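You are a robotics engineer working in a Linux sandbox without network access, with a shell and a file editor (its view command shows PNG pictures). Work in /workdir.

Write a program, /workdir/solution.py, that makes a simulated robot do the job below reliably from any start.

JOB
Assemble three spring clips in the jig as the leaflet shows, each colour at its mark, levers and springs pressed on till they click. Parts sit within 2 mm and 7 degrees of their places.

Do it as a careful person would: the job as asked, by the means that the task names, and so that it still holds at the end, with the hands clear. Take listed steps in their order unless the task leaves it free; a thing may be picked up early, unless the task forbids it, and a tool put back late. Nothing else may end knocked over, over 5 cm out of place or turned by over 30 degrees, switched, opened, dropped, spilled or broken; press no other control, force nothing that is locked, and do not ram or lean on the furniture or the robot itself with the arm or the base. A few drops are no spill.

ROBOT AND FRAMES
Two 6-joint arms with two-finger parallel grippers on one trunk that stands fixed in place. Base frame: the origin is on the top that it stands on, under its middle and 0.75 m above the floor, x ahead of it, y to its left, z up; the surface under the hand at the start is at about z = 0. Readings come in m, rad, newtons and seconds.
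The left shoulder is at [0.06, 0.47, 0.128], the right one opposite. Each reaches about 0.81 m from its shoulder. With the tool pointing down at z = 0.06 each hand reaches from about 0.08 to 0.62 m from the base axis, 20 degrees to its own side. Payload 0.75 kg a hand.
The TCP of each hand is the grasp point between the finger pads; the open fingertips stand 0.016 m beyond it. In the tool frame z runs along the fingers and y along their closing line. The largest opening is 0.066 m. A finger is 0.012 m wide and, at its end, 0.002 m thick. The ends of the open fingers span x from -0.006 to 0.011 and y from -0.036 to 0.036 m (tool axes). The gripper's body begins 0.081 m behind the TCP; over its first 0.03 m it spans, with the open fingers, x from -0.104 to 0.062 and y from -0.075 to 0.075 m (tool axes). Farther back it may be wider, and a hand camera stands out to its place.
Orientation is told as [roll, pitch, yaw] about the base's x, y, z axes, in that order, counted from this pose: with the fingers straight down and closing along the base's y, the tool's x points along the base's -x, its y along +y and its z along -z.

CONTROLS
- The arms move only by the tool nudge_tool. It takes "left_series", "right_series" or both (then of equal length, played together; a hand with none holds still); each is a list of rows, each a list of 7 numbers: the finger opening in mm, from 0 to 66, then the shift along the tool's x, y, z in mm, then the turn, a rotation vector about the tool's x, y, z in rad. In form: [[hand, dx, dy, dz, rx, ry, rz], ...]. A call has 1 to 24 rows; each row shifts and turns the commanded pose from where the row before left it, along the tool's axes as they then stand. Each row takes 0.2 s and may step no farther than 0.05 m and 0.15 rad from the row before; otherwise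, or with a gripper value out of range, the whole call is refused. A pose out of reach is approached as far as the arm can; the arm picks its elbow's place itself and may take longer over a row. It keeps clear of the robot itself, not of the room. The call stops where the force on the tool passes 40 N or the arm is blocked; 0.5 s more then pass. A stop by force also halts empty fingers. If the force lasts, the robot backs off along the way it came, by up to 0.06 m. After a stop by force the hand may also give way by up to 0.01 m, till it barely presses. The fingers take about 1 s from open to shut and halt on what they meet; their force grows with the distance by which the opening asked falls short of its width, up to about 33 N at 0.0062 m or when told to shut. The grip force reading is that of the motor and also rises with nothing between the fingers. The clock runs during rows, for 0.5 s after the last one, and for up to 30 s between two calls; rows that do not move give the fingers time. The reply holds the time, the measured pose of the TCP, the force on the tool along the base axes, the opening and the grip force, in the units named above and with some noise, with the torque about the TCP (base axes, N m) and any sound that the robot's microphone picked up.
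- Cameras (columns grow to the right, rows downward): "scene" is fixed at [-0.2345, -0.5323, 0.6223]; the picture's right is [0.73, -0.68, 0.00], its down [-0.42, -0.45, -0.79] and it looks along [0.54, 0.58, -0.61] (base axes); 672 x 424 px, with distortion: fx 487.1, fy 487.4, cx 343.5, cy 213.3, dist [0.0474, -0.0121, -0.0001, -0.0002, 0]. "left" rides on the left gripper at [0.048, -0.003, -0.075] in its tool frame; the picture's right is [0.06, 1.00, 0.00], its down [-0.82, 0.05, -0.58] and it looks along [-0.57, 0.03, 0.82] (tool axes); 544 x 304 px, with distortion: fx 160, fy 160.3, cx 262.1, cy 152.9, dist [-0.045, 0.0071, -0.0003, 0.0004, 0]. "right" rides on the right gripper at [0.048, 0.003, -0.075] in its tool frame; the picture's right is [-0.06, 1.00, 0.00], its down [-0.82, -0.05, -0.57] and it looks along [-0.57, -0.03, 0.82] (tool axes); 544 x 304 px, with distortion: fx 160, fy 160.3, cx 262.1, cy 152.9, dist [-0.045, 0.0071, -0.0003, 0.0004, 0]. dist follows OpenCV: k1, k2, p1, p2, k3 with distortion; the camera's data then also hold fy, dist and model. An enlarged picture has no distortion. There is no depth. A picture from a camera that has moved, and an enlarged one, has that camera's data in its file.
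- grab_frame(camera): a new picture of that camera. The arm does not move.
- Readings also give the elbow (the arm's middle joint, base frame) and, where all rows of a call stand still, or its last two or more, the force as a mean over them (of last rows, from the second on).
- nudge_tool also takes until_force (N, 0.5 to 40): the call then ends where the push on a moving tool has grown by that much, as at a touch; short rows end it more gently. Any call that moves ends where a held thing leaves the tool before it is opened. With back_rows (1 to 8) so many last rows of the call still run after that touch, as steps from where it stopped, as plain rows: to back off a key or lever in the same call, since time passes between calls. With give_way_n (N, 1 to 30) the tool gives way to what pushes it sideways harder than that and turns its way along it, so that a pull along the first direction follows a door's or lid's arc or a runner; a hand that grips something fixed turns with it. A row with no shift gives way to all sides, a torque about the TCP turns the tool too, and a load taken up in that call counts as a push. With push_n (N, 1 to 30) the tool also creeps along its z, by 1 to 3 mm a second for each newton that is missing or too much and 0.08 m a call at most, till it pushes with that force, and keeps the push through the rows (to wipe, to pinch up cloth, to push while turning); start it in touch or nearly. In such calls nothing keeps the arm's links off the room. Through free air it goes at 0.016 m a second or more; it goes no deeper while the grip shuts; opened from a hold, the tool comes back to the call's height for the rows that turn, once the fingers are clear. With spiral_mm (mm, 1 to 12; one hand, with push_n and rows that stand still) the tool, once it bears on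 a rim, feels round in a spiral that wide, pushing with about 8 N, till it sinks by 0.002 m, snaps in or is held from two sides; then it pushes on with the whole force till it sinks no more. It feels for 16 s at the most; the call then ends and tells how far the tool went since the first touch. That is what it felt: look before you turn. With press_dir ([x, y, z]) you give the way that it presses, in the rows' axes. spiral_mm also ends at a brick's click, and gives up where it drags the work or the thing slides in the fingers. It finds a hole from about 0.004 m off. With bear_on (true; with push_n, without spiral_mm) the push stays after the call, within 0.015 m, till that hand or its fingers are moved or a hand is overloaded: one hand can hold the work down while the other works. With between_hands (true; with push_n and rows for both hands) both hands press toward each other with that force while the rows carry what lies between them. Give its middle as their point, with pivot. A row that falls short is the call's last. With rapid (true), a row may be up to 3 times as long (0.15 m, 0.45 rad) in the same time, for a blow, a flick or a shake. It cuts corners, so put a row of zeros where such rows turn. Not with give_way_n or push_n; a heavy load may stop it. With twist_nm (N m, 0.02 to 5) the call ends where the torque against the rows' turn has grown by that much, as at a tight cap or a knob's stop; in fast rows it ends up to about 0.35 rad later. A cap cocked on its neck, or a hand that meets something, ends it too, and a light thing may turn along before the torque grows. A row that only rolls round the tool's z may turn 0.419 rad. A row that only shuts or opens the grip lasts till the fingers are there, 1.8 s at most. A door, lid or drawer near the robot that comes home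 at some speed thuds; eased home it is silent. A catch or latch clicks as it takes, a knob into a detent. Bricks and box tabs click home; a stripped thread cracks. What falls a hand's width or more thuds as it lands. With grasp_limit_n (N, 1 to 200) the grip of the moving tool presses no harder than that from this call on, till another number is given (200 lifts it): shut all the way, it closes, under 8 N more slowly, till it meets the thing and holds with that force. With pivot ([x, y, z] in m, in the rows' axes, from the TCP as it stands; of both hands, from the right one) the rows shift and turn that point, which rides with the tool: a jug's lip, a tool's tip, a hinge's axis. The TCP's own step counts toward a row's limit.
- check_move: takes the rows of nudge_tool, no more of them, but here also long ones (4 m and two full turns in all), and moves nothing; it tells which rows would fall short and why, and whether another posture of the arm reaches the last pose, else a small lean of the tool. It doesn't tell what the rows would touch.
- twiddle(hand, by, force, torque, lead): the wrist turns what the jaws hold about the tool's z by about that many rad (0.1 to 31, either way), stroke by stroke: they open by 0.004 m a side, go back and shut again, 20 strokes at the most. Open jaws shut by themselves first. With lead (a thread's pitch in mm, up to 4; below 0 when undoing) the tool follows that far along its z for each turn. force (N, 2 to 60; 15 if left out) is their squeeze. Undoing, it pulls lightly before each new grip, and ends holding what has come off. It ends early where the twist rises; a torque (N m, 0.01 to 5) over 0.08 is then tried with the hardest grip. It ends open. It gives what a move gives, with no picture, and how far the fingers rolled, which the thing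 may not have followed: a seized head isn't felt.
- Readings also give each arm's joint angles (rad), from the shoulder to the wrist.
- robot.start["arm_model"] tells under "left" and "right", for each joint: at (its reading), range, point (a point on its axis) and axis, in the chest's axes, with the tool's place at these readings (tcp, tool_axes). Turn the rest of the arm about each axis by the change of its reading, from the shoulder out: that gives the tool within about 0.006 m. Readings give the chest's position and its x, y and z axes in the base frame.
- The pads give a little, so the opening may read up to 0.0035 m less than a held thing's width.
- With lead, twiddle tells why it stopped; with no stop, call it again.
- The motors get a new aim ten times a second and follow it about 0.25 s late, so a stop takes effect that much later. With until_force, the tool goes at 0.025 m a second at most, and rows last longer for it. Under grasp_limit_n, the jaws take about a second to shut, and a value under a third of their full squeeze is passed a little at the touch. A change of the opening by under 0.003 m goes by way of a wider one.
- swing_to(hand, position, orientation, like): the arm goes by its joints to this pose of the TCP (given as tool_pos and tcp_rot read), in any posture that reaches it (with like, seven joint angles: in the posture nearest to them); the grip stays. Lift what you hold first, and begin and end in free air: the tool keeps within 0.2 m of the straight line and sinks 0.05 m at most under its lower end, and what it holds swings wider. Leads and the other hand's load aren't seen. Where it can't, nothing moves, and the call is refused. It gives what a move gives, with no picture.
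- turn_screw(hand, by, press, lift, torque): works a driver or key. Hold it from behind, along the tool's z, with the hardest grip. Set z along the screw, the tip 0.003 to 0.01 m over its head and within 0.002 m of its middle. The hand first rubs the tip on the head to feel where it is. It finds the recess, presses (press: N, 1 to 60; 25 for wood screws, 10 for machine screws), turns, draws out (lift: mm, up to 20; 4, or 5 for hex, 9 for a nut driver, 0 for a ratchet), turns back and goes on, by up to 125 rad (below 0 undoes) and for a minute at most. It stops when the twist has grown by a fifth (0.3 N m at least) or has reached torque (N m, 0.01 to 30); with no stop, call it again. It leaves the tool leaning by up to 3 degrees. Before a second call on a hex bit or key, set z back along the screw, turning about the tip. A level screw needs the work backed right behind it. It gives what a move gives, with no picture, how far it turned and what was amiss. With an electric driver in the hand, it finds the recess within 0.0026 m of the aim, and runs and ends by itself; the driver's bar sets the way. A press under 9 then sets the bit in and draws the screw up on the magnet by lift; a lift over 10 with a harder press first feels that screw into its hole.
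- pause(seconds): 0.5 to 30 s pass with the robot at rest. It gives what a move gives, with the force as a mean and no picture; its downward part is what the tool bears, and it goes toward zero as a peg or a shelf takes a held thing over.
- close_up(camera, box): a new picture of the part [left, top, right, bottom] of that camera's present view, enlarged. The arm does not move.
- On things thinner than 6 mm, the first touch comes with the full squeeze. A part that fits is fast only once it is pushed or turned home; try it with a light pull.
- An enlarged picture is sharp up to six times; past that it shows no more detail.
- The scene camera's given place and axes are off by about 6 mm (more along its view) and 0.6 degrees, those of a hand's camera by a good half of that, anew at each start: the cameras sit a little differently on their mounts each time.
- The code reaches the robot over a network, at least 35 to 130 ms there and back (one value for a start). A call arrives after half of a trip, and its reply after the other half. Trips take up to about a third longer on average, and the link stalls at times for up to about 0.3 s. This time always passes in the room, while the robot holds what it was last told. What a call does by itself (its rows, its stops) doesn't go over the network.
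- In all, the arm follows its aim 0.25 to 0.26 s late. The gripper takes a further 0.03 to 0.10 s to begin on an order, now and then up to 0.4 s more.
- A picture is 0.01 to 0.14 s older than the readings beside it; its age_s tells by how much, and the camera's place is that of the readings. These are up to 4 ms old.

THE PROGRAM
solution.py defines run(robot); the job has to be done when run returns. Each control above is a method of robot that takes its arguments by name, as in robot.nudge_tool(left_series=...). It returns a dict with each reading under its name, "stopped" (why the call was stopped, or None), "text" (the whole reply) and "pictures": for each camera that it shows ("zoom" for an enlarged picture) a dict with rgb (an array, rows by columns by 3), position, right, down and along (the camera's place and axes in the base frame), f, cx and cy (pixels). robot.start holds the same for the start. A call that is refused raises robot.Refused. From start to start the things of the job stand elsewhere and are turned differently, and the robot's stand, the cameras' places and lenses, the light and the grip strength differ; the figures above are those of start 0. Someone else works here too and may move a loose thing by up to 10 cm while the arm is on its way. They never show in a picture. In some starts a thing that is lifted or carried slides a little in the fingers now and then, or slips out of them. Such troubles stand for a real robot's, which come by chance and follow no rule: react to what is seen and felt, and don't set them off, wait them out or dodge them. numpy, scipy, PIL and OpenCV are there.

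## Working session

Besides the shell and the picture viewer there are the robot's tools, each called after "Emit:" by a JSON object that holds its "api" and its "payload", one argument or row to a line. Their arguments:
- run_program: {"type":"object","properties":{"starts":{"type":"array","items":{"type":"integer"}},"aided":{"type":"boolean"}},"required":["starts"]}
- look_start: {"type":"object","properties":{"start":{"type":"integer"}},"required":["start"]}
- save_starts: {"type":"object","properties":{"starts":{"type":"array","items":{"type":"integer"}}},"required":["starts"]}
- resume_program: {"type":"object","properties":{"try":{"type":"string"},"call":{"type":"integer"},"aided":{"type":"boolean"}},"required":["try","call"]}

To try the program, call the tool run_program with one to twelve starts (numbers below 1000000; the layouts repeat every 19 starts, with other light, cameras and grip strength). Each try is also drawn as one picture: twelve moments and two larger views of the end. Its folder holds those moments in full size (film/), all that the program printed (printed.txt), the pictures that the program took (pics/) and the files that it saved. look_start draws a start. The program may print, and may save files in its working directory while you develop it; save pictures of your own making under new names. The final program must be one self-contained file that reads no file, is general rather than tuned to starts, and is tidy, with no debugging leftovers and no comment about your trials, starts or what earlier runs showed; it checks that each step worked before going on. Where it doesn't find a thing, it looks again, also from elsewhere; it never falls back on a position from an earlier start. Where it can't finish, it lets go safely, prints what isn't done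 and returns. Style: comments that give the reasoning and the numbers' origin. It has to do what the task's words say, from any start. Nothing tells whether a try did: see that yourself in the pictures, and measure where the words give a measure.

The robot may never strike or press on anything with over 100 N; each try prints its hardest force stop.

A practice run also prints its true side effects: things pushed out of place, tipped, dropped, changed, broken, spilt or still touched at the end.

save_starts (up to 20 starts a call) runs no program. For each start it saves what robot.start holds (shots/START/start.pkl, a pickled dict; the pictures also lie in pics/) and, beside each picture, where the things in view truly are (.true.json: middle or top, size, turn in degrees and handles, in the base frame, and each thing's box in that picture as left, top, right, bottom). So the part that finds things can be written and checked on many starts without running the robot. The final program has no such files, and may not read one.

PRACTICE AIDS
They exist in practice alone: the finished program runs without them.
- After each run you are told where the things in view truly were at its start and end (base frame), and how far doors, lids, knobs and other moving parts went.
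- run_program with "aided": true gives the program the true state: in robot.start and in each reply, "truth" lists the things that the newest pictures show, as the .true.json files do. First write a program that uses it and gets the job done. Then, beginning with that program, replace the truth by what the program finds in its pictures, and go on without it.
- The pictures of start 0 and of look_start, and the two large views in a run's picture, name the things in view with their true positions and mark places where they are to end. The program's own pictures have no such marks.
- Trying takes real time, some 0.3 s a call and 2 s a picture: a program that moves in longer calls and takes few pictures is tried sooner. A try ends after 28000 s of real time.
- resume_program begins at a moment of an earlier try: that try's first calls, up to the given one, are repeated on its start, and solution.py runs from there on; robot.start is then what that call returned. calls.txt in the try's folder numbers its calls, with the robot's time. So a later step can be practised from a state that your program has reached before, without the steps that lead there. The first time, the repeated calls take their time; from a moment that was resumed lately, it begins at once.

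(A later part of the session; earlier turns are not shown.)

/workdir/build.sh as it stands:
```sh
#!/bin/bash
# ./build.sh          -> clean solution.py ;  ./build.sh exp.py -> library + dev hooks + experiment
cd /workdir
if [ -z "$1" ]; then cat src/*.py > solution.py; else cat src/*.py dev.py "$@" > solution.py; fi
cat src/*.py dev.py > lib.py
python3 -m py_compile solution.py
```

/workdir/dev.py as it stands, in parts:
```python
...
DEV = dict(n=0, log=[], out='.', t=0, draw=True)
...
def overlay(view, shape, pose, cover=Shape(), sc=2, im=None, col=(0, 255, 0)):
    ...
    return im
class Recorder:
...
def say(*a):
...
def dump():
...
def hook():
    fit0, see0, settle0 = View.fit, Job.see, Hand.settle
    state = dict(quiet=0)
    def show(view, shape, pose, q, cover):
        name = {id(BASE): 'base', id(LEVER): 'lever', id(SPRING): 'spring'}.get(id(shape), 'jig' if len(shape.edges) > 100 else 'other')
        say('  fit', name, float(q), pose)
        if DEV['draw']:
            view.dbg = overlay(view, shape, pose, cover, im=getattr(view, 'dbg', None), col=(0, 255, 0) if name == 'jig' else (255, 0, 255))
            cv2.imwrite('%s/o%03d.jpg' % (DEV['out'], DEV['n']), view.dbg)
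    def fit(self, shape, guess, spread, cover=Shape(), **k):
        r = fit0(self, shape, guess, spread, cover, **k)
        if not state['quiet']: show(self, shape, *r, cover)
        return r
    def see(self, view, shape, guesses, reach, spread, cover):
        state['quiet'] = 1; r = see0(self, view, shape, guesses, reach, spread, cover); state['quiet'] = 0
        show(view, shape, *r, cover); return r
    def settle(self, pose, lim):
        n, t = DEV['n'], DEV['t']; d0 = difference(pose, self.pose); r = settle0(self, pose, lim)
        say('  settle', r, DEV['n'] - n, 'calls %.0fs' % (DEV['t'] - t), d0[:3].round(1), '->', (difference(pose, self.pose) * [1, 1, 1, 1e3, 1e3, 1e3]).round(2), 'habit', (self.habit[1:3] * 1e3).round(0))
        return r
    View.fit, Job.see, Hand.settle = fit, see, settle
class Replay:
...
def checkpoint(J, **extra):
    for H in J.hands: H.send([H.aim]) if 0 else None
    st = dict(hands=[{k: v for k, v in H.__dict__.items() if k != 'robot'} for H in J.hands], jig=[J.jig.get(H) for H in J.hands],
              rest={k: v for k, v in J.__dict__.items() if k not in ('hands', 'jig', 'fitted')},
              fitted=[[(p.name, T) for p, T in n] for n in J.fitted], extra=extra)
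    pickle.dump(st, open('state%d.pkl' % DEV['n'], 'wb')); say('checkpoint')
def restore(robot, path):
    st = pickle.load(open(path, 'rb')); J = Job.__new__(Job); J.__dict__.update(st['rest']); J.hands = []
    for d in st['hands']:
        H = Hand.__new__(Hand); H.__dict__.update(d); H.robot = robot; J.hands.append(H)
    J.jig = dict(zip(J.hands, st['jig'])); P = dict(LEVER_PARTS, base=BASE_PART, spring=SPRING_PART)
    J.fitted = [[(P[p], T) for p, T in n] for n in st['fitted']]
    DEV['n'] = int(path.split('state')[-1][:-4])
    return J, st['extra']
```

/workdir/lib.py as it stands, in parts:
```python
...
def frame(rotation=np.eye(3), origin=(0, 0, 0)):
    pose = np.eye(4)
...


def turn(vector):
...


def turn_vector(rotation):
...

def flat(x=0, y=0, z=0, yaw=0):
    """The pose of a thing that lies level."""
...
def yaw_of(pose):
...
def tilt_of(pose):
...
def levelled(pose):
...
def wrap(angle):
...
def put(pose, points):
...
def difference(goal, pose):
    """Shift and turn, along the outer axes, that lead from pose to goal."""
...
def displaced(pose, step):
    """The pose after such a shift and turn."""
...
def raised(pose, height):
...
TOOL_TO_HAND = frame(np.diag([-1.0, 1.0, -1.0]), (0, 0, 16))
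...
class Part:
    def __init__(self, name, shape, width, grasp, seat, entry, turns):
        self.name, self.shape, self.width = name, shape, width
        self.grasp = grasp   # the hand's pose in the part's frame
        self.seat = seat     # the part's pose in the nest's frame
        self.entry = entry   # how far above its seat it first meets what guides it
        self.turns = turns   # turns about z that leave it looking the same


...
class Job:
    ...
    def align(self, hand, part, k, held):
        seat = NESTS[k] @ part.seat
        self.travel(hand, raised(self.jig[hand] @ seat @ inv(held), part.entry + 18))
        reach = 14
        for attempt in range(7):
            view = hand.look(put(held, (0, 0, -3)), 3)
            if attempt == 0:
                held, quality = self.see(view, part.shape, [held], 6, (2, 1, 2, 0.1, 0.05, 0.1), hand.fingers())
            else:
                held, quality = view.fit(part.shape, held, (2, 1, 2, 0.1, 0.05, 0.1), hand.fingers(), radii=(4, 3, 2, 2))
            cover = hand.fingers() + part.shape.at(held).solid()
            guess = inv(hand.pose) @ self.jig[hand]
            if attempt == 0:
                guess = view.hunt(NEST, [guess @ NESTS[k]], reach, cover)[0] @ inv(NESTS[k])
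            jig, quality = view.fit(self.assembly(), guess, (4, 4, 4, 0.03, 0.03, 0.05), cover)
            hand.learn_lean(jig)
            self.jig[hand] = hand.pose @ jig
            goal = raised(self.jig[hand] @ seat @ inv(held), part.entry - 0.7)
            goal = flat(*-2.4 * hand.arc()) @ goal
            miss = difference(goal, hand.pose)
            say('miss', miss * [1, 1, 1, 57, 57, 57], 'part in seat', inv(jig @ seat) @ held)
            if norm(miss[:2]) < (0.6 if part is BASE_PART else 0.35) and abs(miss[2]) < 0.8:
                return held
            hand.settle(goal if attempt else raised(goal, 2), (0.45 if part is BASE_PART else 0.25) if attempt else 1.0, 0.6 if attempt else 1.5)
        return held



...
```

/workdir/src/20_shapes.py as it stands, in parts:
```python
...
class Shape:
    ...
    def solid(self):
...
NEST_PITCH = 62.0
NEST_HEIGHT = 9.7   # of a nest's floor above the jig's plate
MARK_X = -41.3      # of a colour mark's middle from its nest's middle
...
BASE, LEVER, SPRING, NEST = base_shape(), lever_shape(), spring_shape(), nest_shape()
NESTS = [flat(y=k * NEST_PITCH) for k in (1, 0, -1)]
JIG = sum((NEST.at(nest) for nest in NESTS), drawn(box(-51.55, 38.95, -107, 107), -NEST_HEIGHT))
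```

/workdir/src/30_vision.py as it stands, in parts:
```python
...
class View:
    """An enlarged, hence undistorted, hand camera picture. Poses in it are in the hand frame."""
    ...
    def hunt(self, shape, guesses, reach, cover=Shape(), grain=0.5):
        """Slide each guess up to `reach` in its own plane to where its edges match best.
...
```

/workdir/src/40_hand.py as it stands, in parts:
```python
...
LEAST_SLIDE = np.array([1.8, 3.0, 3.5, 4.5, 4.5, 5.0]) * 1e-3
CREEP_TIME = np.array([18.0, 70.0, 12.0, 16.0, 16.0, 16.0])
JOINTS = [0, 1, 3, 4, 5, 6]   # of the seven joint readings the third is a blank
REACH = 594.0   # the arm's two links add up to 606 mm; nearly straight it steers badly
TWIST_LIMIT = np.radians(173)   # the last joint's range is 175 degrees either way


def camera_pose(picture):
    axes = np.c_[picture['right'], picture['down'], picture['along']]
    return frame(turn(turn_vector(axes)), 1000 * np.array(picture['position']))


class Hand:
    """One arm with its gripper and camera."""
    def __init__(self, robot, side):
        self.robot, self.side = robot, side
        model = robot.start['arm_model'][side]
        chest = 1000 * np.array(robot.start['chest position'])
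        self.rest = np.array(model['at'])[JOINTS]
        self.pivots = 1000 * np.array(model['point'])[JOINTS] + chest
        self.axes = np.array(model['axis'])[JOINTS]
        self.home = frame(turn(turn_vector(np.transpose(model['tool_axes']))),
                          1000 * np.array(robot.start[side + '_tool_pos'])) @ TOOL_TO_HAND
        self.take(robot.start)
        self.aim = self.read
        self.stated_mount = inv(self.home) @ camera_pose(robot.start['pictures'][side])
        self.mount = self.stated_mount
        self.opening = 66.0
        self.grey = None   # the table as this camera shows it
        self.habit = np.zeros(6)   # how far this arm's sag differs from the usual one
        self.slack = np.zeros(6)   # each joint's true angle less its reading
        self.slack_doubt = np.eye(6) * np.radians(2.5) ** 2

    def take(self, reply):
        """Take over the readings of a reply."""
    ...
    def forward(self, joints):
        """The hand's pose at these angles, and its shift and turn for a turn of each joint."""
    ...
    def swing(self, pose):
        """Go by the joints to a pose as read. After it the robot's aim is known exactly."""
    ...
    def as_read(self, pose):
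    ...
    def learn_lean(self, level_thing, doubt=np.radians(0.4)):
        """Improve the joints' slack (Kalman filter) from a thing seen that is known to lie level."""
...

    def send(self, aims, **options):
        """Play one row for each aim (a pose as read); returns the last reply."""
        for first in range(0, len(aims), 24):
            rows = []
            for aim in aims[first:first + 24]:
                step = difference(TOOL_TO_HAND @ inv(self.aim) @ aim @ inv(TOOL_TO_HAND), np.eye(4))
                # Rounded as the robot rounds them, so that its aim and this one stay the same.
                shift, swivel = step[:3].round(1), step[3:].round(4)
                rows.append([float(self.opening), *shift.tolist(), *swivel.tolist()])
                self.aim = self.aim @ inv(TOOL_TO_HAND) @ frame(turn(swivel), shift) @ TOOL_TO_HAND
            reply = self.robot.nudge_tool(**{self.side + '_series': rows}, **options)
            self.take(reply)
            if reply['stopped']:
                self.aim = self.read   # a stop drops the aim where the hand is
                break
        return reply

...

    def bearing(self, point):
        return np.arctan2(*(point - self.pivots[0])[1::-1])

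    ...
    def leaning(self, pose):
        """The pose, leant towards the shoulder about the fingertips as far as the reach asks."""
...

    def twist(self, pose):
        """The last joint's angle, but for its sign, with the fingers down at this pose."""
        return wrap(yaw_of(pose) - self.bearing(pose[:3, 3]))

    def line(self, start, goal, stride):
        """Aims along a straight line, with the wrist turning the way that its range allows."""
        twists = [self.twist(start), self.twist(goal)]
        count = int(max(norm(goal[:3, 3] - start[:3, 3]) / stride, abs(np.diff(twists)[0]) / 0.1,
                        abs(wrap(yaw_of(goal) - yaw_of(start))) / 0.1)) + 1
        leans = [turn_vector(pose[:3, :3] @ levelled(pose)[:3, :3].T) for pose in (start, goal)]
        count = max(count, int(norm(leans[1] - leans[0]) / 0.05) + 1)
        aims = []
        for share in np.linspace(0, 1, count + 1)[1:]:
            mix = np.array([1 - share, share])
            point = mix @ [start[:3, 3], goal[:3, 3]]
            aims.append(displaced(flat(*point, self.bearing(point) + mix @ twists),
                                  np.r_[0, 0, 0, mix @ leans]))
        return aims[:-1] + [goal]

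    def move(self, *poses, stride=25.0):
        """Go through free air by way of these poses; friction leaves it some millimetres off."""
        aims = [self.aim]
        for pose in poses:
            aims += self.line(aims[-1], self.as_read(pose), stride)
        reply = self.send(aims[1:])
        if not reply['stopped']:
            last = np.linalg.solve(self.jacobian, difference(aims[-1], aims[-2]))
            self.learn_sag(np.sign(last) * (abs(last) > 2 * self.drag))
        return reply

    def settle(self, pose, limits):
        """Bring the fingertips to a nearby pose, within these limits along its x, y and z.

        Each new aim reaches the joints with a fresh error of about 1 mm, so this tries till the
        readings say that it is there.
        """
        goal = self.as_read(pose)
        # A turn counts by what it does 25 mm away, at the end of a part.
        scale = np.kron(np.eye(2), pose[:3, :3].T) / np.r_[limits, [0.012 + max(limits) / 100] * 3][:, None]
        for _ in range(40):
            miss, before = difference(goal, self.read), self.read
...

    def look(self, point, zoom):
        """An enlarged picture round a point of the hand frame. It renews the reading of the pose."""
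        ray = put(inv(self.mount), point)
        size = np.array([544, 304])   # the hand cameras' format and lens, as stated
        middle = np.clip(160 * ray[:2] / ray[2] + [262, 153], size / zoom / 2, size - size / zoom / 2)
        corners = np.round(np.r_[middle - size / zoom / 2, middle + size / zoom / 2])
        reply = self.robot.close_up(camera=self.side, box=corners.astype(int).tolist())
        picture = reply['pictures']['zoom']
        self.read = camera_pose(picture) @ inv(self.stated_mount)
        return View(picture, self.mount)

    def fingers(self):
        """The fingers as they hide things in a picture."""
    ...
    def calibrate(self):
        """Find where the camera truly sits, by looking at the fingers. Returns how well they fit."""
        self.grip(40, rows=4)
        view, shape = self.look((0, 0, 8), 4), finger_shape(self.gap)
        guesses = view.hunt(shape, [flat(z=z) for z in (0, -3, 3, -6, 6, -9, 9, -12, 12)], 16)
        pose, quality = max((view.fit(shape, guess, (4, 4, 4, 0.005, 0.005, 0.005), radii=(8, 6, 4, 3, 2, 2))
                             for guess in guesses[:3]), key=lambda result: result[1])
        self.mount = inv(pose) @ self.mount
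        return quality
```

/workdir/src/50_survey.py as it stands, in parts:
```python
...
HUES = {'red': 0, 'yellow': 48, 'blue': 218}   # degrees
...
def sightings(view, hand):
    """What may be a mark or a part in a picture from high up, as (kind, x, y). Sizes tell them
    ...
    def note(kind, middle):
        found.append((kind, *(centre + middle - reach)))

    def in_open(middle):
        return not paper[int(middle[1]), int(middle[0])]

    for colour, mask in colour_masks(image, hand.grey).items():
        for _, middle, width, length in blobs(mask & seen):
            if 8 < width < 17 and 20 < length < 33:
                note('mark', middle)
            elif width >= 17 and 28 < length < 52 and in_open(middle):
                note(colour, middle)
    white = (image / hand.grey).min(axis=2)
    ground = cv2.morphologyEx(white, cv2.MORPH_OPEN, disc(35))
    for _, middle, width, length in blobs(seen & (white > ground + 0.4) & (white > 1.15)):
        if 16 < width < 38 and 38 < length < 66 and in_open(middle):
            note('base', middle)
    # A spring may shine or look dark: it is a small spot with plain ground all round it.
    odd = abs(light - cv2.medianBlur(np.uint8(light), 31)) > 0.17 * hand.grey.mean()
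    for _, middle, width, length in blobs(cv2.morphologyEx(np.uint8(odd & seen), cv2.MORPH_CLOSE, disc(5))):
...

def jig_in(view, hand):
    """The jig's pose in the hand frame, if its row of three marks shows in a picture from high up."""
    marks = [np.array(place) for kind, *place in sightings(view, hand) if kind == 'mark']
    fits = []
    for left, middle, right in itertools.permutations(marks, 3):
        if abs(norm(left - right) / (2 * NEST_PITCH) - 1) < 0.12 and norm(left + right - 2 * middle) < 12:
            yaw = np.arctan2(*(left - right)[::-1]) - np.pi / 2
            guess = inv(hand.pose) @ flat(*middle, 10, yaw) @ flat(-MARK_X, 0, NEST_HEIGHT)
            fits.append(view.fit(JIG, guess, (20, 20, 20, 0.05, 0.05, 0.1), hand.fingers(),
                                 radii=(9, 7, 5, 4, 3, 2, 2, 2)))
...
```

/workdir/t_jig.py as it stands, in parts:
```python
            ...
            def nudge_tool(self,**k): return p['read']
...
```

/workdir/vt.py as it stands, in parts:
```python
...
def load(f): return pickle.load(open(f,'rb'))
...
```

```bash
cd /workdir && python3 - <<'EOF'
s=open('src/40_hand.py').read()
a=s.index('    def send('); b=s.index('    def bearing(')
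s=s[:a]+'''    def send(self, aims):
        """Play rows that lead the aim through these poses (as read)."""
        rows, aim = [], self.aim @ inv(TOOL_TO_HAND)
        for goal in aims:
            goal = goal @ inv(TOOL_TO_HAND)
            way = difference(goal, aim)
            for left in range(int(max(norm(way[:3]) / 45, norm(way[3:]) / 0.14)) + 1, 0, -1):
                step = difference(inv(aim) @ goal, np.eye(4)) / left
                # Rounded as the robot rounds them, so that its aim and this one stay the same.
                shift, swivel = step[:3].round(1), step[3:].round(4)
                rows.append([float(self.opening), *shift.tolist(), *swivel.tolist()])
                aim = aim @ frame(turn(swivel), shift)
        for first in range(0, len(rows), 24):
            reply = self.robot.nudge_tool(**{self.side + '_series': rows[first:first + 24]})
            self.take(reply)
            self.clicked |= 'snap' in reply.get('heard', '') or 'click' in reply.get('heard', '')
            if reply['stopped']:
                self.aim = self.read   # a stop drops the aim where the hand is
                raise Trouble(reply['stopped'])
        self.aim = aim @ TOOL_TO_HAND

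    def sag(self, jacobian):
        """The lead that just bears the arm's weight; it grows with the lever, as measured."""
        return self.habit + jacobian[2] * [0, 5e-5, 1.7e-5, 0, 0, 0]

    @staticmethod
    def drag(jacobian):
        """The lag that friction adds, as measured; the shoulder's grows with its load."""
        return np.array([1.5, 4.5 + 0.035 * abs(jacobian[2, 1]), 5.5, 2.0, 2.0, 2.5]) * 1e-3

    def led(self, lead):
        """The aim that leads the joints by so much."""
        return displaced(self.read, self.jacobian @ (lead + self.sag(self.jacobian)))

    def learn_sag(self, direction):
        """After a move through free air: a joint that slid lags its aim by its sag and its drag."""
        lag = np.linalg.solve(self.jacobian, difference(self.aim, self.read))
        surprise = lag - direction * self.drag(self.jacobian) - self.sag(self.jacobian)
        self.habit += abs(direction) * [0, 0.3, 0.15, 0, 0, 0] * np.clip(surprise, -0.006, 0.006)

'''+s[b:]
a=s.index('    def twist('); b=s.index('    def look(')
s=s[:a]+'''    def twist(self, pose):
        """The last joint's angle, but for its sign, with the fingers down at this pose."""
        return wrap(yaw_of(pose) - self.bearing(pose[:3, 3]))

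    def feasible(self, pose):
        """The nearest pose that the arm's reach and the last joint's range allow."""
        twist = self.twist(self.as_read(pose))
        return self.leaning(pose @ flat(yaw=np.clip(twist, -TWIST_LIMIT, TWIST_LIMIT) - twist))

    def line(self, start, goal):
        """Poses along a straight line, with the wrist turning the way that its range allows."""
        twists = [self.twist(start), self.twist(goal)]
        leans = [turn_vector(pose[:3, :3] @ levelled(pose)[:3, :3].T) for pose in (start, goal)]
        count = int(max(norm(goal[:3, 3] - start[:3, 3]) / 25, abs(twists[1] - twists[0]) / 0.1,
                        norm(leans[1] - leans[0]) / 0.05)) + 1
        poses = []
        for share in np.linspace(0, 1, count + 1)[1:]:
            mix = np.array([1 - share, share])
            point = mix @ [start[:3, 3], goal[:3, 3]]
            poses.append(displaced(flat(*point, self.bearing(point) + mix @ twists),
                                   np.r_[0, 0, 0, mix @ leans]))
        return poses

    def move(self, *goals):
        """Go through free air by way of these poses, with each joint led by its sag and drag."""
        path = [self.pose]
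        for goal in goals:
            path += self.line(path[-1], goal)
        joints, aims = self.joints, []
        for pose in path[1:]:
            before = joints
            for _ in range(3):   # Newton's method, from the angles of the row before
                at, jacobian = self.forward(joints)
                aim = displaced(pose, np.r_[0, 0, 0, -jacobian[3:] @ self.slack])
                joints = joints + np.clip(np.linalg.solve(jacobian, difference(aim, at)), -0.2, 0.2)
            direction = np.clip((joints - before) / LEAST_SLIDE, -1, 1)
            aims.append(displaced(aim, jacobian @ (self.sag(jacobian) + direction * self.drag(jacobian))))
        self.send(aims + aims[-1:])
        self.learn_sag(np.trunc(direction))

    def settle(self, pose, limits):
        """Bring the fingertips to a nearby pose, within these limits along its x, y and z.

        Each new aim reaches the joints with a fresh error of about 1 mm, so this tries till the
        readings say that it is there, and returns whether it got there.
        """
        goal = self.as_read(pose)
        limits = np.r_[limits, [0.012 + min(limits) / 100] * 3]
        scale = np.kron(np.eye(2), pose[:3, :3].T) / limits[:, None]
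        for _ in range(25):
            miss, before, drag = difference(goal, self.read), self.read, self.drag(self.jacobian)
            if abs(scale @ miss).max() < 1:
                return True
            need = np.linalg.solve(self.jacobian, miss)
            # How many calls of creeping (2.3 s each) would each joint need? The small penalty
            # shares the work out among them. Where four calls will not do, the joints must slide.
            effect = scale @ self.jacobian * drag * 2.3 / CREEP_TIME
            calls = lsq_linear(np.r_[effect, 0.02 * np.eye(6)], np.r_[scale @ miss, np.zeros(6)],
                               bounds=(-4, 4)).x
            if abs(scale @ miss - effect @ calls).max() < 0.6 or (abs(need) < LEAST_SLIDE).all():
                lead, rows = 0.9 * drag * np.clip(calls / max(abs(calls).max() / 2, 1), -1, 1), 9
            else:
                lead, rows = np.where(abs(need) > LEAST_SLIDE, need + np.sign(need) * drag, 0), 2
            self.send([self.led(lead)] * rows)
            moved = np.linalg.solve(self.jacobian, difference(self.read, before))
            self.learn_sag(np.sign(moved) * (abs(moved) > 1.2 * LEAST_SLIDE))
        return False

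    def arc(self):
        """The way that the fingertips go for each mm down when the shoulder alone turns."""
        return self.jacobian[:3, 1] / -self.jacobian[2, 1]

    def sinking(self, depth):
        """The aim that lowers by the shoulder alone: the other joints stay stuck."""
        return self.led(SHOULDER * (self.drag(self.jacobian) + depth / abs(self.jacobian[2, 1])))

    def sink(self, depth):
        self.send([self.sinking(depth)] * 2)

    def press(self, depth, force):
        """Go straight down by depth, and push harder step by step, till a click or this force."""
        start = self.sinking(0)
        for extra in np.arange(0, force / STIFFNESS + 1, 2):
            if not self.clicked:
                self.send([raised(start, -depth - extra)] * 2)

    def grip(self, opening):
        rows = 2 + int(abs(opening - self.gap) / 13)   # the fingers make 13 mm in a row's time
        self.opening = opening
        self.send([self.led(0)] * rows)

'''+s[b:]
s=s.replace("self.grip(40, rows=4)","self.grip(40)")
s=s.replace("        self.grey = None","        self.clicked = False\n        self.grey = None")
s=s.replace("JOINTS = [0, 1","SHOULDER = np.eye(6)[1]\nSTIFFNESS = 2.0   # N for each mm that the aim lies below what the hand presses on, as measured\nJOINTS = [0, 1")
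s=s.replace("def camera_pose(",'''class Trouble(Exception):
    """A step did not work; it may be tried again."""


def camera_pose(''')
s=s.replace("TWIST_LIMIT = np.radians(173)","TWIST_LIMIT = np.radians(172)")
open('src/40_hand.py','w').write(s)

s=open('src/50_survey.py').read()
s=s.replace("note('mark', middle)","note(colour + ' mark', middle)").replace("note(colour, middle)","note(colour + ' lever', middle)")
a=s.index('def jig_in(')
s=s[:a]+'''def jig_in(view, hand, seen):
    """The jig's pose in the hand frame and its marks' colours, if their row is among the sightings."""
    marks = [(kind.split()[0], np.array(place)) for kind, *place in seen if kind.endswith('mark')]
    best, found = 0.55, None
    for row in itertools.permutations(marks, 3):
        colours, (left, middle, right) = zip(*row)
        if (len(set(colours)) == 3 and abs(norm(left - right) / (2 * NEST_PITCH) - 1) < 0.12
                and norm(left + right - 2 * middle) < 12):
            yaw = np.arctan2(*(left - right)[::-1]) - np.pi / 2
            guess = inv(hand.pose) @ flat(*middle, 10, yaw) @ flat(-MARK_X, 0, NEST_HEIGHT)
            pose, quality = view.fit(JIG, guess, (20, 20, 20, 0.05, 0.05, 0.1), hand.fingers(),
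                                     radii=(9, 7, 5, 4, 3, 2, 2, 2))
            if quality > best:
                best, found = quality, (pose, colours)
    return found


'''
open('src/50_survey.py','w').write(s)

s=open('src/30_vision.py').read()
s=s.rstrip('\n')+'''

    def find(self, shape, guesses, reach, spread, cover):
        """The best fit among the first guess and the likeliest places that a hunt turns up."""
        starts = guesses[:1] + self.hunt(shape, guesses, reach, cover)[:4]
        return max((self.fit(shape, start, spread, cover) for start in starts), key=lambda fit: fit[1])


'''
open('src/30_vision.py','w').write(s)
EOF
cat > src/60_job.py <<'EOF'
# ------------------------------------------------------------------------------------------ job

class Part:
    def __init__(self, name, shape, width, grasp, seat, entry, play, zoom, turns=(0,)):
        self.name, self.shape = name, shape
        self.width = width   # between the fingers
        self.grasp = grasp   # the hand's pose in the part's frame
        self.seat = seat     # the part's pose in the frame of what it is put on
        self.entry = entry   # how far above its seat it first meets what guides it
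        self.play = play     # how far off along x and y it may be there
        self.zoom = zoom     # of close looks at it
        self.turns = turns   # turns about z that leave it looking the same


# The base is held at its posts, over the nest's waist; the lever at its notches, where it is
# pressed; the spring by its shoulders, and off its middle, so that the fingers miss the posts.
BASE_PART = Part('base', BASE, 22.4, flat(x=-5.5, z=0.6), flat(), 4.7, (2.0, 2.0), 3.5)
LEVER_PARTS = {colour: Part(colour + ' lever', LEVER, 27.8, flat(x=-2, z=0.4), flat(x=-4.35, z=5.4),
                            5.9, (1.1, 0.45), 4) for colour in HUES}
SPRING_PART = Part('spring', SPRING, 12.6, flat(x=-1.5, z=5), flat(x=-8.42, z=-5.4), 9.0, (0.8, 0.8), 5,
                   turns=(0, np.pi))
SPRING_HEIGHT = 11.1
NEST_FLOOR = 20.0   # above the table
TRAVEL = 58.0   # height of the fingertips on the way: the tallest thing on the table has 38 mm


class Job:
    def __init__(self, robot):
        self.hands = [Hand(robot, side) for side in ('left', 'right')]
        self.working = None   # the hand that is not parked
        self.seen = []        # what may be loose parts, as (name, x, y)
        self.surveys = 0
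        self.jig = {}         # the jig's pose for each hand: their readings err differently
        self.colours = None   # of the marks, nest by nest
        self.fitted = [[], [], []]   # for each nest its parts, with their poses in the jig's frame

    # Getting about

    def spot(self, hand, x, y, z, pitch=0.0):
        """A pose on the hand's own side."""
        return hand.leaning(frame(turn([0, -pitch, 0]), (x, np.sign(hand.pivots[0, 1]) * y, z)))

    def travel(self, hand, goal):
        """Up, over and down, with the other hand out of the way."""
        if self.working not in (None, hand):
            self.park(self.working)
        self.working = hand
        height = max(TRAVEL, min(hand.pose[2, 3], goal[2, 3]))
        hand.move(*[hand.leaning(raised(pose, height - pose[2, 3])) for pose in (hand.pose, goal)
                    if pose[2, 3] < height], goal)

    def park(self, hand):
        self.travel(hand, self.spot(hand, 220, 280, 225))
        self.working = None

    def serves(self, hand, k):
        """Whether the hand reaches nest k with its fingers straight down."""
        return hand.stretch(raised(self.jig[hand] @ NESTS[k] @ flat(x=-8), 15)) < REACH - 5

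    def server(self, k):
        return min(self.hands, key=lambda hand: hand.stretch(self.jig[hand] @ NESTS[k]))

    # Finding things

    def survey(self):
        """Look over the table from high up with both hands, each time from other places."""
        self.seen = []
        dx, dy = [(0, 0), (-25, -50), (-10, 70)][self.surveys % 3]
        self.surveys += 1
        for hand in sorted(self.hands, key=lambda hand: hand is not self.working):
            hand.opening = 66
            for x, y, pitch in ((170, 120, 0), (290, 150, 0), (370, 170, 0.3)):
                self.travel(hand, self.spot(hand, x + dx, y + dy, 230, pitch))
                view = hand.look((-48, 0, -300), 2)
                seen = sightings(view, hand)
                found = hand not in self.jig and jig_in(view, hand, seen)
                if found:
                    hand.learn_lean(found[0])
                    self.jig[hand], self.colours = levelled(hand.pose @ found[0]), found[1]
                self.seen += seen

    def candidates(self, part, k):
        """Where such a part may lie, the likeliest and the handiest for nest k first."""
        places = np.reshape([place for name, *place in self.seen if name == part.name], (-1, 2))
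        shoulder = self.server(k).pivots[0, :2]
        ranked = []
        for place in places:
            near = places[norm(places - place, axis=1) < 18]
            on_jig = put(inv(self.jig[self.hands[0]]), (*place, 0))[:2] + (6, 0)
            if (abs(on_jig) > (50, 112)).any():
                ranked.append((norm(place - shoulder) - 400 * min(len(near), 2), near.mean(axis=0)))
        return [place for _, place in sorted(ranked, key=lambda entry: entry[0])]

    def forget(self, place):
        self.seen = [entry for entry in self.seen if norm(entry[1:] - place) > 20]

    def locate(self, part, k):
        """A hand, and the pose at which it sees a loose part for nest k."""
        for fresh in (False, True, True):
            if fresh:
                self.survey()
            while self.candidates(part, k):
                place = self.candidates(part, k)[0]
                self.forget(place)
                # Leaning by 12 degrees adds 45 mm of reach. A hand that also serves the nest goes first.
                stretch = {hand: hand.stretch(flat(*place, 15)) for hand in self.hands}
                hands = [hand for hand in self.hands if stretch[hand] < REACH + 45]
                if hands:
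                    hand = min(hands, key=lambda hand: max(stretch[hand] - REACH, 0) * 10
                               + stretch[hand] / 10 - 100 * self.serves(hand, k))
                    pose = self.identify(hand, part, place)
                    if pose is not None:
                        return hand, pose
        raise Trouble(f'no {part.name} is to be seen')

    def identify(self, hand, part, place):
        """The pose of the part near this place, whichever way it is turned, or None."""
        hand.opening = 66
        # Far places are looked at from short of them, which keeps the hand off the leaflet.
        self.travel(hand, hand.leaning(flat(place[0] - np.clip(place[0] - 250, 0, 60), place[1], 95)))
        view = hand.look(put(inv(hand.pose), (*place, 10)), 3.5)
        guesses = [inv(hand.pose) @ flat(*place, z, yaw) for z in (2, 15)
                   for yaw in np.arange(0, 2 * np.pi / len(part.turns), np.radians(10))]
        pose, quality = view.find(part.shape, guesses, 28, (5, 5, 8, 0.03, 0.03, 0.2), hand.fingers())
        return levelled(hand.pose @ pose) if quality > 0.5 else None

    def refind(self, hand, part, pose, reach):
        """The pose of a part that lies near where it was seen before."""
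        view = hand.look(put(inv(hand.pose), put(pose, (0, 0, 3))), part.zoom if reach < 8 else 3.5)
        guesses = [inv(hand.pose) @ pose @ flat(z=z, yaw=yaw)
                   for z in (0, -reach / 2, reach / 2) for yaw in (0, -0.08, 0.08)]
        tilt = 0.005 if part is SPRING_PART else 0.03   # a spring is too small to show its tilt
        seen, quality = view.find(part.shape, guesses, reach, (3, 3, 4, tilt, tilt, 0.1), hand.fingers())
        if quality < 0.5:
            raise Trouble(f'the {part.name} is no longer where it was')
        if part is not SPRING_PART:
            hand.learn_lean(seen)
        return levelled(hand.pose @ seen)

    # Handling

    def pick(self, hand, part, pose):
        """Take the part up; returns its pose in the hand frame."""
        # The gripper's motor stands out 104 mm along its x: turn it from the leaflet, if it may.
        pose = max((pose @ flat(yaw=yaw) for yaw in part.turns),
                   key=lambda pose: pose[0, 0] * (330 - pose[0, 3]))
        hand.opening = part.width + 12
        self.travel(hand, hand.feasible(raised(pose @ part.grasp, 30)))
        pose = self.refind(hand, part, pose, 14)
        hand.move(hand.feasible(raised(pose @ part.grasp, 8)))
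        for reach in (5, 3, 3, 3):
            pose = self.refind(hand, part, pose, reach)
            goal = hand.feasible(pose @ part.grasp)
            if (abs(put(inv(goal), hand.pose[:3, 3])) < (1.2, 1.5, 0.9)).all():
                break
            hand.settle(goal, (0.8, 1.0, 0.5))
        held = inv(hand.pose) @ pose
        hand.grip(0)
        hand.move(hand.leaning(raised(hand.pose, 20)))
        if not self.holds(hand, part):
            raise Trouble(f'the {part.name} is not between the fingers')
        # The pads have centred it and turned it square.
        pitch = turn_vector(held[:3, :3])[1]
        return frame(turn([0, pitch, 0]), held[:3, 3] * (1, 0, 1))

    def holds(self, hand, part):
        return hand.opening == 0 and abs(hand.gap - part.width + 1) < 3

    def let_go(self, hand, part):
        hand.grip(part.width + 6)
        hand.move(hand.leaning(raised(hand.pose, 22)))

    def set_down(self, hand, part, held):
        """Put the held part on the table before the jig, where both hands reach it."""
        jig = self.jig[hand]
        place = flat(jig[0, 3] - 105, 0, jig[2, 3] - NEST_FLOOR)
        self.travel(hand, raised(place @ inv(held), 12))
        hand.settle(raised(place @ inv(held), 5), (3, 3, 1.5))
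        hand.clicked = False
        hand.press(5, 6)
        self.let_go(hand, part)
        self.seen = [(part.name, *place[:2, 3])] * 2 + self.seen
        return place

    # Joining

    def assembly(self, k, without=0):
        """The jig with what is in it, but for the last so many parts of nest k."""
        return sum((part.shape.at(pose) for n, nest in enumerate(self.fitted)
                    for part, pose in nest[:len(nest) - without * (n == k)]), JIG)

    def seat(self, part, k):
        """Where the next part of nest k belongs, in the jig's frame."""
        return (self.fitted[k][-1][1] if self.fitted[k] else NESTS[k]) @ part.seat

    def see_jig(self, hand, view, k, cover, reach):
        """Renew the jig's pose from a picture of nest k; returns it in the hand frame."""
        guess = inv(hand.pose) @ self.jig[hand]
        shape = sum((part.shape.at(inv(NESTS[k]) @ pose) for part, pose in self.fitted[k]), NEST)
        guesses = [guess @ NESTS[k] @ flat(z=z) for z in (0, -reach / 3, reach / 3)]
        starts = [guess] + [nest @ inv(NESTS[k]) for nest in view.hunt(shape, guesses, reach, cover)[:2]]
        jig, quality = max((view.fit(self.assembly(k), start, (4, 4, 4, 0.03, 0.03, 0.05), cover)
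                            for start in starts), key=lambda fit: fit[1])
        say('  jig', quality, hand.pose @ jig)
        if quality < 0.5:
            raise Trouble('the nest does not show as it should')
        hand.learn_lean(jig)
        self.jig[hand] = hand.pose @ jig
        return jig

    def sight(self, hand, part, k, held, reach):
        """One picture of the held part and its seat; returns both their poses in the hand frame."""
        if not self.holds(hand, part):
            raise Trouble(f'the {part.name} has left the fingers')
        view = hand.look(put(held, (-3, 0, -3)), part.zoom if reach < 8 else 3)
        # It may have slid or tipped between the pads, but not across them.
        guesses = [held @ frame(turn([0, pitch, 0]), (0, 0, z)) for pitch in (0, -0.1, 0.1) for z in (0, -2, 2)]
        pitch = 0.02 if part is SPRING_PART else 0.1
        held, quality = view.find(part.shape, guesses, 6, (2, 1, 2, 0.02, pitch, 0.1), hand.fingers())
        if quality < 0.45:
            raise Trouble(f'the {part.name} sits askew in the fingers')
        cover = hand.fingers() + part.shape.at(held).solid()
        jig = self.see_jig(hand, view, k, cover, reach)
        if self.fitted[k]:   # what it goes on has some play in the nest
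            below, pose = self.fitted[k][-1]
            seen, quality = view.fit(below.shape, jig @ pose, (0.3, 0.3, 0.01, 1e-4, 1e-4, 0.01),
                                     cover + self.assembly(k, 1).at(jig).solid(), radii=(3, 3, 2, 2))
            if quality > 0.6:
                return held, seen @ part.seat
        return held, jig @ self.seat(part, k)

    def insert(self, hand, part, k, held):
        """Start the held part into what guides it; returns how far above its seat it then is.

        The last millimetres down go astray now and then, by more than the play. Then the part
        lands lightly on the rim, and is lifted for another go.
        """
        self.travel(hand, hand.leaning(raised(self.jig[hand] @ self.seat(part, k) @ inv(held), part.entry + 16)))
        reach = 18
        for _ in range(30):
            held, seat = self.sight(hand, part, k, held, reach)
            reach = 4
            place = inv(seat) @ held
            say('part in seat', place)
            off, clearance = abs(place[:2, 3]), place[2, 3] - part.entry
            hover = flat(*-1.5 * hand.arc()) @ raised(hand.pose @ seat @ inv(held), part.entry)
            if clearance < -1.5 and (off < np.add(part.play, 0.8)).all() and tilt_of(place) < 0.12:
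                return place[2, 3]
            if clearance < 0.7:
                hand.move(raised(hand.pose, 3 - clearance))
            elif clearance > 7 or off.max() > 3:
                hand.settle(raised(hover, 2), (1.2, 1.2, 1.5))
            elif hand.settle(hover, (part.play[0] / 2, part.play[1] / 2, 0.6)):
                hand.sink(4.5)
        raise Trouble(f'the {part.name} does not go in')

    def inspect(self, hand, part, k):
        """The pose, in the jig's frame, of the part that has just been put into nest k, or None."""
        hand.grip(50)
        seat = self.seat(part, k)
        view = hand.look(put(inv(hand.pose) @ self.jig[hand] @ seat, (0, 0, 3)), part.zoom)
        jig = inv(hand.pose) @ self.jig[hand]
        jig = self.see_jig(hand, view, k, hand.fingers() + part.shape.at(jig @ seat).solid(), 5)
        guesses = [jig @ seat @ flat(z=z) for z in np.arange(0, part.entry + 1, 1.5)]
        pose, quality = view.find(part.shape, guesses, 3, (1, 1, 3, 0.1, 0.1, 0.05),
                                  hand.fingers() + self.assembly(k).at(jig).solid())
        say(part.name, 'in seat', inv(jig @ seat) @ pose, 'in nest', inv(jig @ NESTS[k]) @ pose)
        return inv(jig) @ pose if quality > 0.45 else None

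    def push_home(self, hand, part, pose):
        """Press on the part with the shut fingertips till it clicks."""
        top = (self.jig[hand] @ levelled(pose)
               @ (flat(z=SPRING_HEIGHT) if part is SPRING_PART else flat(x=-2, z=3.6)))
        hand.grip(1)
        hand.move(raised(top, 5))
        hand.settle(raised(top, 2), (1.0, 0.6, 1.0))
        hand.press(2 + pose[2, 3] - self.seat(part, self.k)[2, 3], 26)
        hand.move(hand.leaning(raised(hand.pose, 20)))

    def fit(self, part, k):
        self.k = k
        hand, pose = self.locate(part, k)
        say('located', part.name, hand.side, pose)
        held = self.pick(hand, part, pose)
        say('held', held, hand.gap)
        if not self.serves(hand, k):
            place = self.set_down(hand, part, held)
            self.forget(place[:2, 3])
            hand = self.server(k)
            held = self.pick(hand, part, self.identify(hand, part, place[:2, 3]))
        hand.clicked = False
        height = self.insert(hand, part, k, held)
        if part is BASE_PART:
            hand.press(height, 4)
        elif part is not SPRING_PART:
            hand.press(height, 20)
        say('clicked', hand.clicked)
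        self.let_go(hand, part)
        pose = self.inspect(hand, part, k)
        for _ in range(2):
            if part is not BASE_PART and not hand.clicked:
                self.push_home(hand, part, pose)
                say('clicked', hand.clicked)
                pose = self.inspect(hand, part, k)
        self.fitted[k].append((part, flat(*pose[:2, 3], self.seat(part, k)[2, 3], yaw_of(pose))))

    def prepare(self):
        for hand in self.hands:
            hand.swing(raised(hand.read, 5))
        for hand in self.hands:
            self.park(hand)
            say('cal', hand.calibrate())
        self.survey()
        for hand in self.hands:
            self.jig.setdefault(hand, next(iter(self.jig.values())))

    def work(self):
        for stage in range(3):
            for k in (0, 2, 1):
                if len(self.fitted[k]) == stage:
                    self.fit([BASE_PART, LEVER_PARTS[self.colours[k]], SPRING_PART][stage], k)
                    checkpoint(self)
        self.park(self.working)


EOF
python3 - <<'EOF'
d=open('/workdir/dev.py').read()
d=d.replace("Job.see, Hand.settle\n","View.find, Hand.settle\n").replace("View.fit, Job.see, Hand.settle = fit, see, settle","View.fit, View.find, Hand.settle = fit, see, settle")
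d=d.replace("def see(self, view, shape, guesses, reach, spread, cover):","def see(view, shape, guesses, reach, spread, cover):").replace("see0(self, view, shape","see0(view, shape")
d=d.replace("if not state['quiet']: show(self, shape, *r, cover)","if not state['quiet'] and len(shape.edges) < 150: show(self, shape, *r, cover)")
d=d.replace("    View.fit, View.find, Hand.settle = fit, see, settle","""    sj0 = Job.see_jig
    def see_jig(self, hand, view, k, cover, reach):
        j = sj0(self, hand, view, k, cover, reach)
        if DEV['draw']:
            view.dbg = overlay(view, self.assembly(k), j, cover, im=getattr(view, 'dbg', None)); cv2.imwrite('%s/o%03d.jpg' % (DEV['out'], DEV['n']), view.dbg)
        return j
    View.fit, View.find, Hand.settle, Job.see_jig = fit, see, settle, see_jig""")
d=d.replace("rest={k: v for k, v in J.__dict__.items() if k not in ('hands', 'jig', 'fitted')},","rest={k: v for k, v in J.__dict__.items() if k not in ('hands', 'jig', 'fitted', 'working')}, working=J.working and J.hands.index(J.working),")
d=d.replace("P = dict(LEVER_PARTS, base=BASE_PART, spring=SPRING_PART)","P = {p.name: p for p in (BASE_PART, SPRING_PART, *LEVER_PARTS.values())}; J.working = None if st['working'] is None else J.hands[st['working']]")
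open('/workdir/dev.py','w').write(d)
EOF
cat > exp.py <<'EOF'
def run(robot):
    robot=Recorder(robot); hook()
    try:
        J=Job(robot); J.prepare(); say(J.colours,*J.jig.values()); checkpoint(J); J.work()
    except Exception as e:
        import traceback; traceback.print_exc(file=DEV['file']); say('FAILED',e); print('FAILED',e)
    finally: dump()
EOF
./build.sh exp.py; grep -n "checkpoint" dev.py | head
```

```text
66:def checkpoint(J, **extra):
71:    pickle.dump(st, open('state%d.pkl' % DEV['n'], 'wb')); say('checkpoint')
```

Emit:
{"api": "run_program", "payload": {
  "starts": [5,18,1,13]
}}

```text
start 5: the program ran to its end; ended at 679 s after 437 calls; force stops 0; side effects: none; picture: runs/022_start5/film.png
truly, at the start (base frame, m): large clip base middle [0.321, 0.269, 0.021], turned -27.0 degrees; large clip base middle [0.298, 0.227, 0.021], turned 148.0 degrees; large clip base middle [0.28, 0.181, 0.021], turned -31.0 degrees; red clip lever middle [0.154, -0.196, 0.017], turned -23.0 degrees; large clip spring middle [0.348, 0.043, 0.006], turned -169.0 degrees; yellow clip lever middle [0.125, -0.237, 0.017], turned -17.0 degrees; large clip spring middle [0.347, -0.149, 0.006], turned -64.0 degrees; blue clip lever middle [0.16, -0.148, 0.017], turned 162.0 degrees; large clip spring middle [0.3, -0.177, 0.006], turned -85.0 degrees; ribbed parts board middle [0.3, 0.225, 0.008], turned -119.0 degrees; leaflet middle [0.544, -0.014, 0.133], turned -80.0 degrees; ribbed parts board middle [0.146, -0.194, 0.008], turned -110.0 degrees; brass thumb nut middle [0.245, 0.45, 0.009], turned 90.0 degrees; brass thumb nut middle [0.18, 0.45, 0.009], turned 90.0 degrees; thick black washer middle [0.41, 0.463, 0.016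], turned -90.0 degrees; copper sprue bush middle [0.41, 0.515, 0.019], turned -90.0 degrees
truly, at the end (base frame, m): large clip base middle [0.231, 0.0, 0.026], turned 0.0 degrees; large clip base middle [0.231, 0.062, 0.026], turned 0.0 degrees; large clip base middle [0.231, -0.062, 0.026], turned 0.0 degrees; red clip lever middle [0.227, 0.062, 0.027], turned 0.0 degrees; large clip spring middle [0.219, 0.062, 0.026], turned 0.0 degrees; yellow clip lever middle [0.227, 0.0, 0.027], turned 0.0 degrees; large clip spring middle [0.218, 0.0, 0.026], turned -180.0 degrees; blue clip lever middle [0.227, -0.062, 0.027], turned 0.0 degrees; large clip spring middle [0.218, -0.062, 0.026], turned 3.0 degrees; ribbed parts board middle [0.146, -0.194, 0.008], turned -110.0 degrees; ribbed parts board middle [0.3, 0.225, 0.008], turned -119.0 degrees; brass thumb nut middle [0.245, 0.45, 0.009], turned 90.0 degrees; brass thumb nut middle [0.18, 0.45, 0.009], turned 90.0 degrees; brass core insert middle [0.25, 0.525, 0.008], turned -80.0 degrees; black core insert middle [0.18, 0.525, 0.008], turned -87.0 degrees; thick black washer middle [0.41, 0.463, 0.016], turned -90.0 degrees

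start 18: the program ran to its end; ended at 480 s after 300 calls; force stops 0; side effects: none; picture: runs/022_start18/film.png
truly, at the start (base frame, m): large clip base middle [0.321, 0.198, 0.021], turned 10.0 degrees; large clip base middle [0.327, 0.15, 0.021], turned -175.0 degrees; large clip base middle [0.339, 0.103, 0.021], turned 6.0 degrees; red clip lever middle [0.187, -0.271, 0.017], turned -14.0 degrees; large clip spring middle [0.185, 0.315, 0.006], turned 73.0 degrees; yellow clip lever middle [0.165, -0.316, 0.017], turned -8.0 degrees; large clip spring middle [0.386, -0.049, 0.006], turned 135.0 degrees; blue clip lever middle [0.187, -0.222, 0.017], turned 171.0 degrees; large clip spring middle [0.367, -0.099, 0.006], turned -98.0 degrees; ribbed parts board middle [0.329, 0.15, 0.008], turned -82.0 degrees; leaflet middle [0.53, -0.071, 0.133], turned -93.0 degrees; thick black washer middle [0.41, 0.463, 0.016], turned -90.0 degrees; brass thumb nut middle [0.245, 0.45, 0.009], turned 90.0 degrees; ribbed parts board middle [0.179, -0.27, 0.008], turned -101.0 degrees; brass thumb nut middle [0.18, 0.45, 0.009], turned 90.0 degrees; copper sprue bush middle [0.41, 0.515, 0.019], turned -90.0 degrees
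truly, at the end (base frame, m): large clip base middle [0.231, 0.062, 0.026], turned 0.0 degrees; large clip base middle [0.232, 0.0, 0.026], turned 0.0 degrees; large clip base middle [0.232, -0.062, 0.026], turned 0.0 degrees; red clip lever middle [0.227, 0.062, 0.027], turned 0.0 degrees; yellow clip lever middle [0.227, 0.0, 0.027], turned 0.0 degrees; large clip spring middle [0.386, -0.049, 0.006], turned 135.0 degrees; blue clip lever middle [0.227, -0.062, 0.027], turned 0.0 degrees; large clip spring middle [0.367, -0.099, 0.006], turned -98.0 degrees; brass thumb nut middle [0.18, 0.45, 0.009], turned 90.0 degrees; brass thumb nut middle [0.245, 0.45, 0.009], turned 90.0 degrees; ribbed parts board middle [0.329, 0.15, 0.008], turned -82.0 degrees; brass core insert middle [0.25, 0.525, 0.008], turned -80.0 degrees; ribbed parts board middle [0.179, -0.27, 0.008], turned -101.0 degrees; thick black washer middle [0.41, 0.463, 0.016], turned -90.0 degrees; steel locating ring middle [0.33, 0.55, 0.005], turned -90.0 degrees; black core insert middle [0.25, 0.585, 0.008], turned -98.0 degrees
FAILED the spring is no longer where it was

start 1: the program ran to its end; ended at 278 s after 188 calls; force stops 0; side effects: lot lever2 is still touched; picture: runs/022_start1/film.png
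truly, at the start (base frame, m): large clip base middle [0.201, 0.248, 0.021], turned 16.0 degrees; large clip base middle [0.212, 0.202, 0.021], turned -169.0 degrees; large clip base middle [0.23, 0.156, 0.021], turned 12.0 degrees; red clip lever middle [0.272, -0.264, 0.017], turned 32.0 degrees; large clip spring middle [0.355, 0.044, 0.006], turned 27.0 degrees; yellow clip lever middle [0.288, -0.311, 0.017], turned 38.0 degrees; large clip spring middle [0.401, -0.092, 0.006], turned -46.0 degrees; blue clip lever middle [0.236, -0.231, 0.017], turned -143.0 degrees; large clip spring middle [0.385, -0.288, 0.006], turned 24.0 degrees; ribbed parts board middle [0.214, 0.202, 0.008], turned -76.0 degrees; ribbed parts board middle [0.265, -0.269, 0.008], turned -55.0 degrees; leaflet middle [0.593, 0.027, 0.133], turned -90.0 degrees; brass thumb nut middle [0.295, 0.4, 0.009], turned 90.0 degrees; brass thumb nut middle [0.23, 0.4, 0.009], turned 90.0 degrees; thick black washer middle [0.46, 0.413, 0.016], turned -90.0 degrees; brass core insert middle [0.3, 0.475, 0.008], turned -80.0 degrees
truly, at the end (base frame, m): large clip base middle [0.281, 0.012, 0.026], turned 0.0 degrees; large clip base middle [0.282, -0.05, 0.026], turned 0.0 degrees; large clip base middle [0.281, -0.112, 0.026], turned 0.0 degrees; red clip lever middle [0.277, 0.012, 0.027], turned 0.0 degrees; large clip spring middle [0.355, 0.044, 0.006], turned 27.0 degrees; yellow clip lever middle [0.288, -0.311, 0.017], turned 38.0 degrees; large clip spring middle [0.401, -0.092, 0.006], turned -46.0 degrees; blue clip lever middle [0.269, -0.113, 0.05], turned -1.0 degrees; large clip spring middle [0.385, -0.288, 0.006], turned 24.0 degrees; ribbed parts board middle [0.265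, -0.269, 0.008], turned -55.0 degrees; ribbed parts board middle [0.214, 0.202, 0.008], turned -76.0 degrees; brass thumb nut middle [0.23, 0.4, 0.009], turned 90.0 degrees; brass thumb nut middle [0.295, 0.4, 0.009], turned 90.0 degrees; black core insert middle [0.23, 0.475, 0.008], turned -87.0 degrees; brass core insert middle [0.3, 0.475, 0.008], turned -80.0 degrees; brass core insert middle [0.23, 0.535, 0.008], turned -85.0 degrees
FAILED the nest does not show as it should

start 13: the program ran to its end; ended at 119 s after 92 calls; force stops 0; side effects: lot base0 is still touched; picture: runs/022_start13/film.png
truly, at the start (base frame, m): large clip base middle [0.368, 0.296, 0.021], turned -13.0 degrees; large clip base middle [0.354, 0.251, 0.021], turned 162.0 degrees; large clip base middle [0.347, 0.202, 0.021], turned -17.0 degrees; red clip lever middle [0.309, -0.198, 0.017], turned 23.0 degrees; large clip spring middle [0.373, 0.007, 0.006], turned -98.0 degrees; yellow clip lever middle [0.318, -0.247, 0.017], turned 29.0 degrees; large clip spring middle [0.435, 0.003, 0.006], turned 33.0 degrees; blue clip lever middle [0.279, -0.159, 0.017], turned -152.0 degrees; large clip spring middle [0.394, -0.245, 0.006], turned 178.0 degrees; ribbed parts board middle [0.302, -0.202, 0.008], turned -64.0 degrees; ribbed parts board middle [0.357, 0.25, 0.008], turned -105.0 degrees; leaflet middle [0.602, 0.062, 0.133], turned -87.0 degrees; brass thumb nut middle [0.295, 0.5, 0.009], turned 90.0 degrees; brass thumb nut middle [0.23, 0.5, 0.009], turned 90.0 degrees
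truly, at the end (base frame, m): large clip base middle [0.287, 0.051, 0.046], turned 0.0 degrees; large clip base middle [0.282, 0.112, 0.026], turned 0.0 degrees; large clip base middle [0.281, -0.012, 0.026], turned 0.0 degrees; red clip lever middle [0.309, -0.198, 0.017], turned 23.0 degrees; large clip spring middle [0.373, 0.007, 0.006], turned -98.0 degrees; yellow clip lever middle [0.318, -0.247, 0.017], turned 29.0 degrees; large clip spring middle [0.435, 0.003, 0.006], turned 33.0 degrees; blue clip lever middle [0.279, -0.159, 0.017], turned -152.0 degrees; large clip spring middle [0.394, -0.245, 0.006], turned 178.0 degrees; ribbed parts board middle [0.357, 0.25, 0.008], turned -105.0 degrees; ribbed parts board middle [0.302, -0.202, 0.008], turned -64.0 degrees; leaflet middle [0.602, 0.062, 0.133], turned -87.0 degrees
FAILED the nest does not show as it should
```

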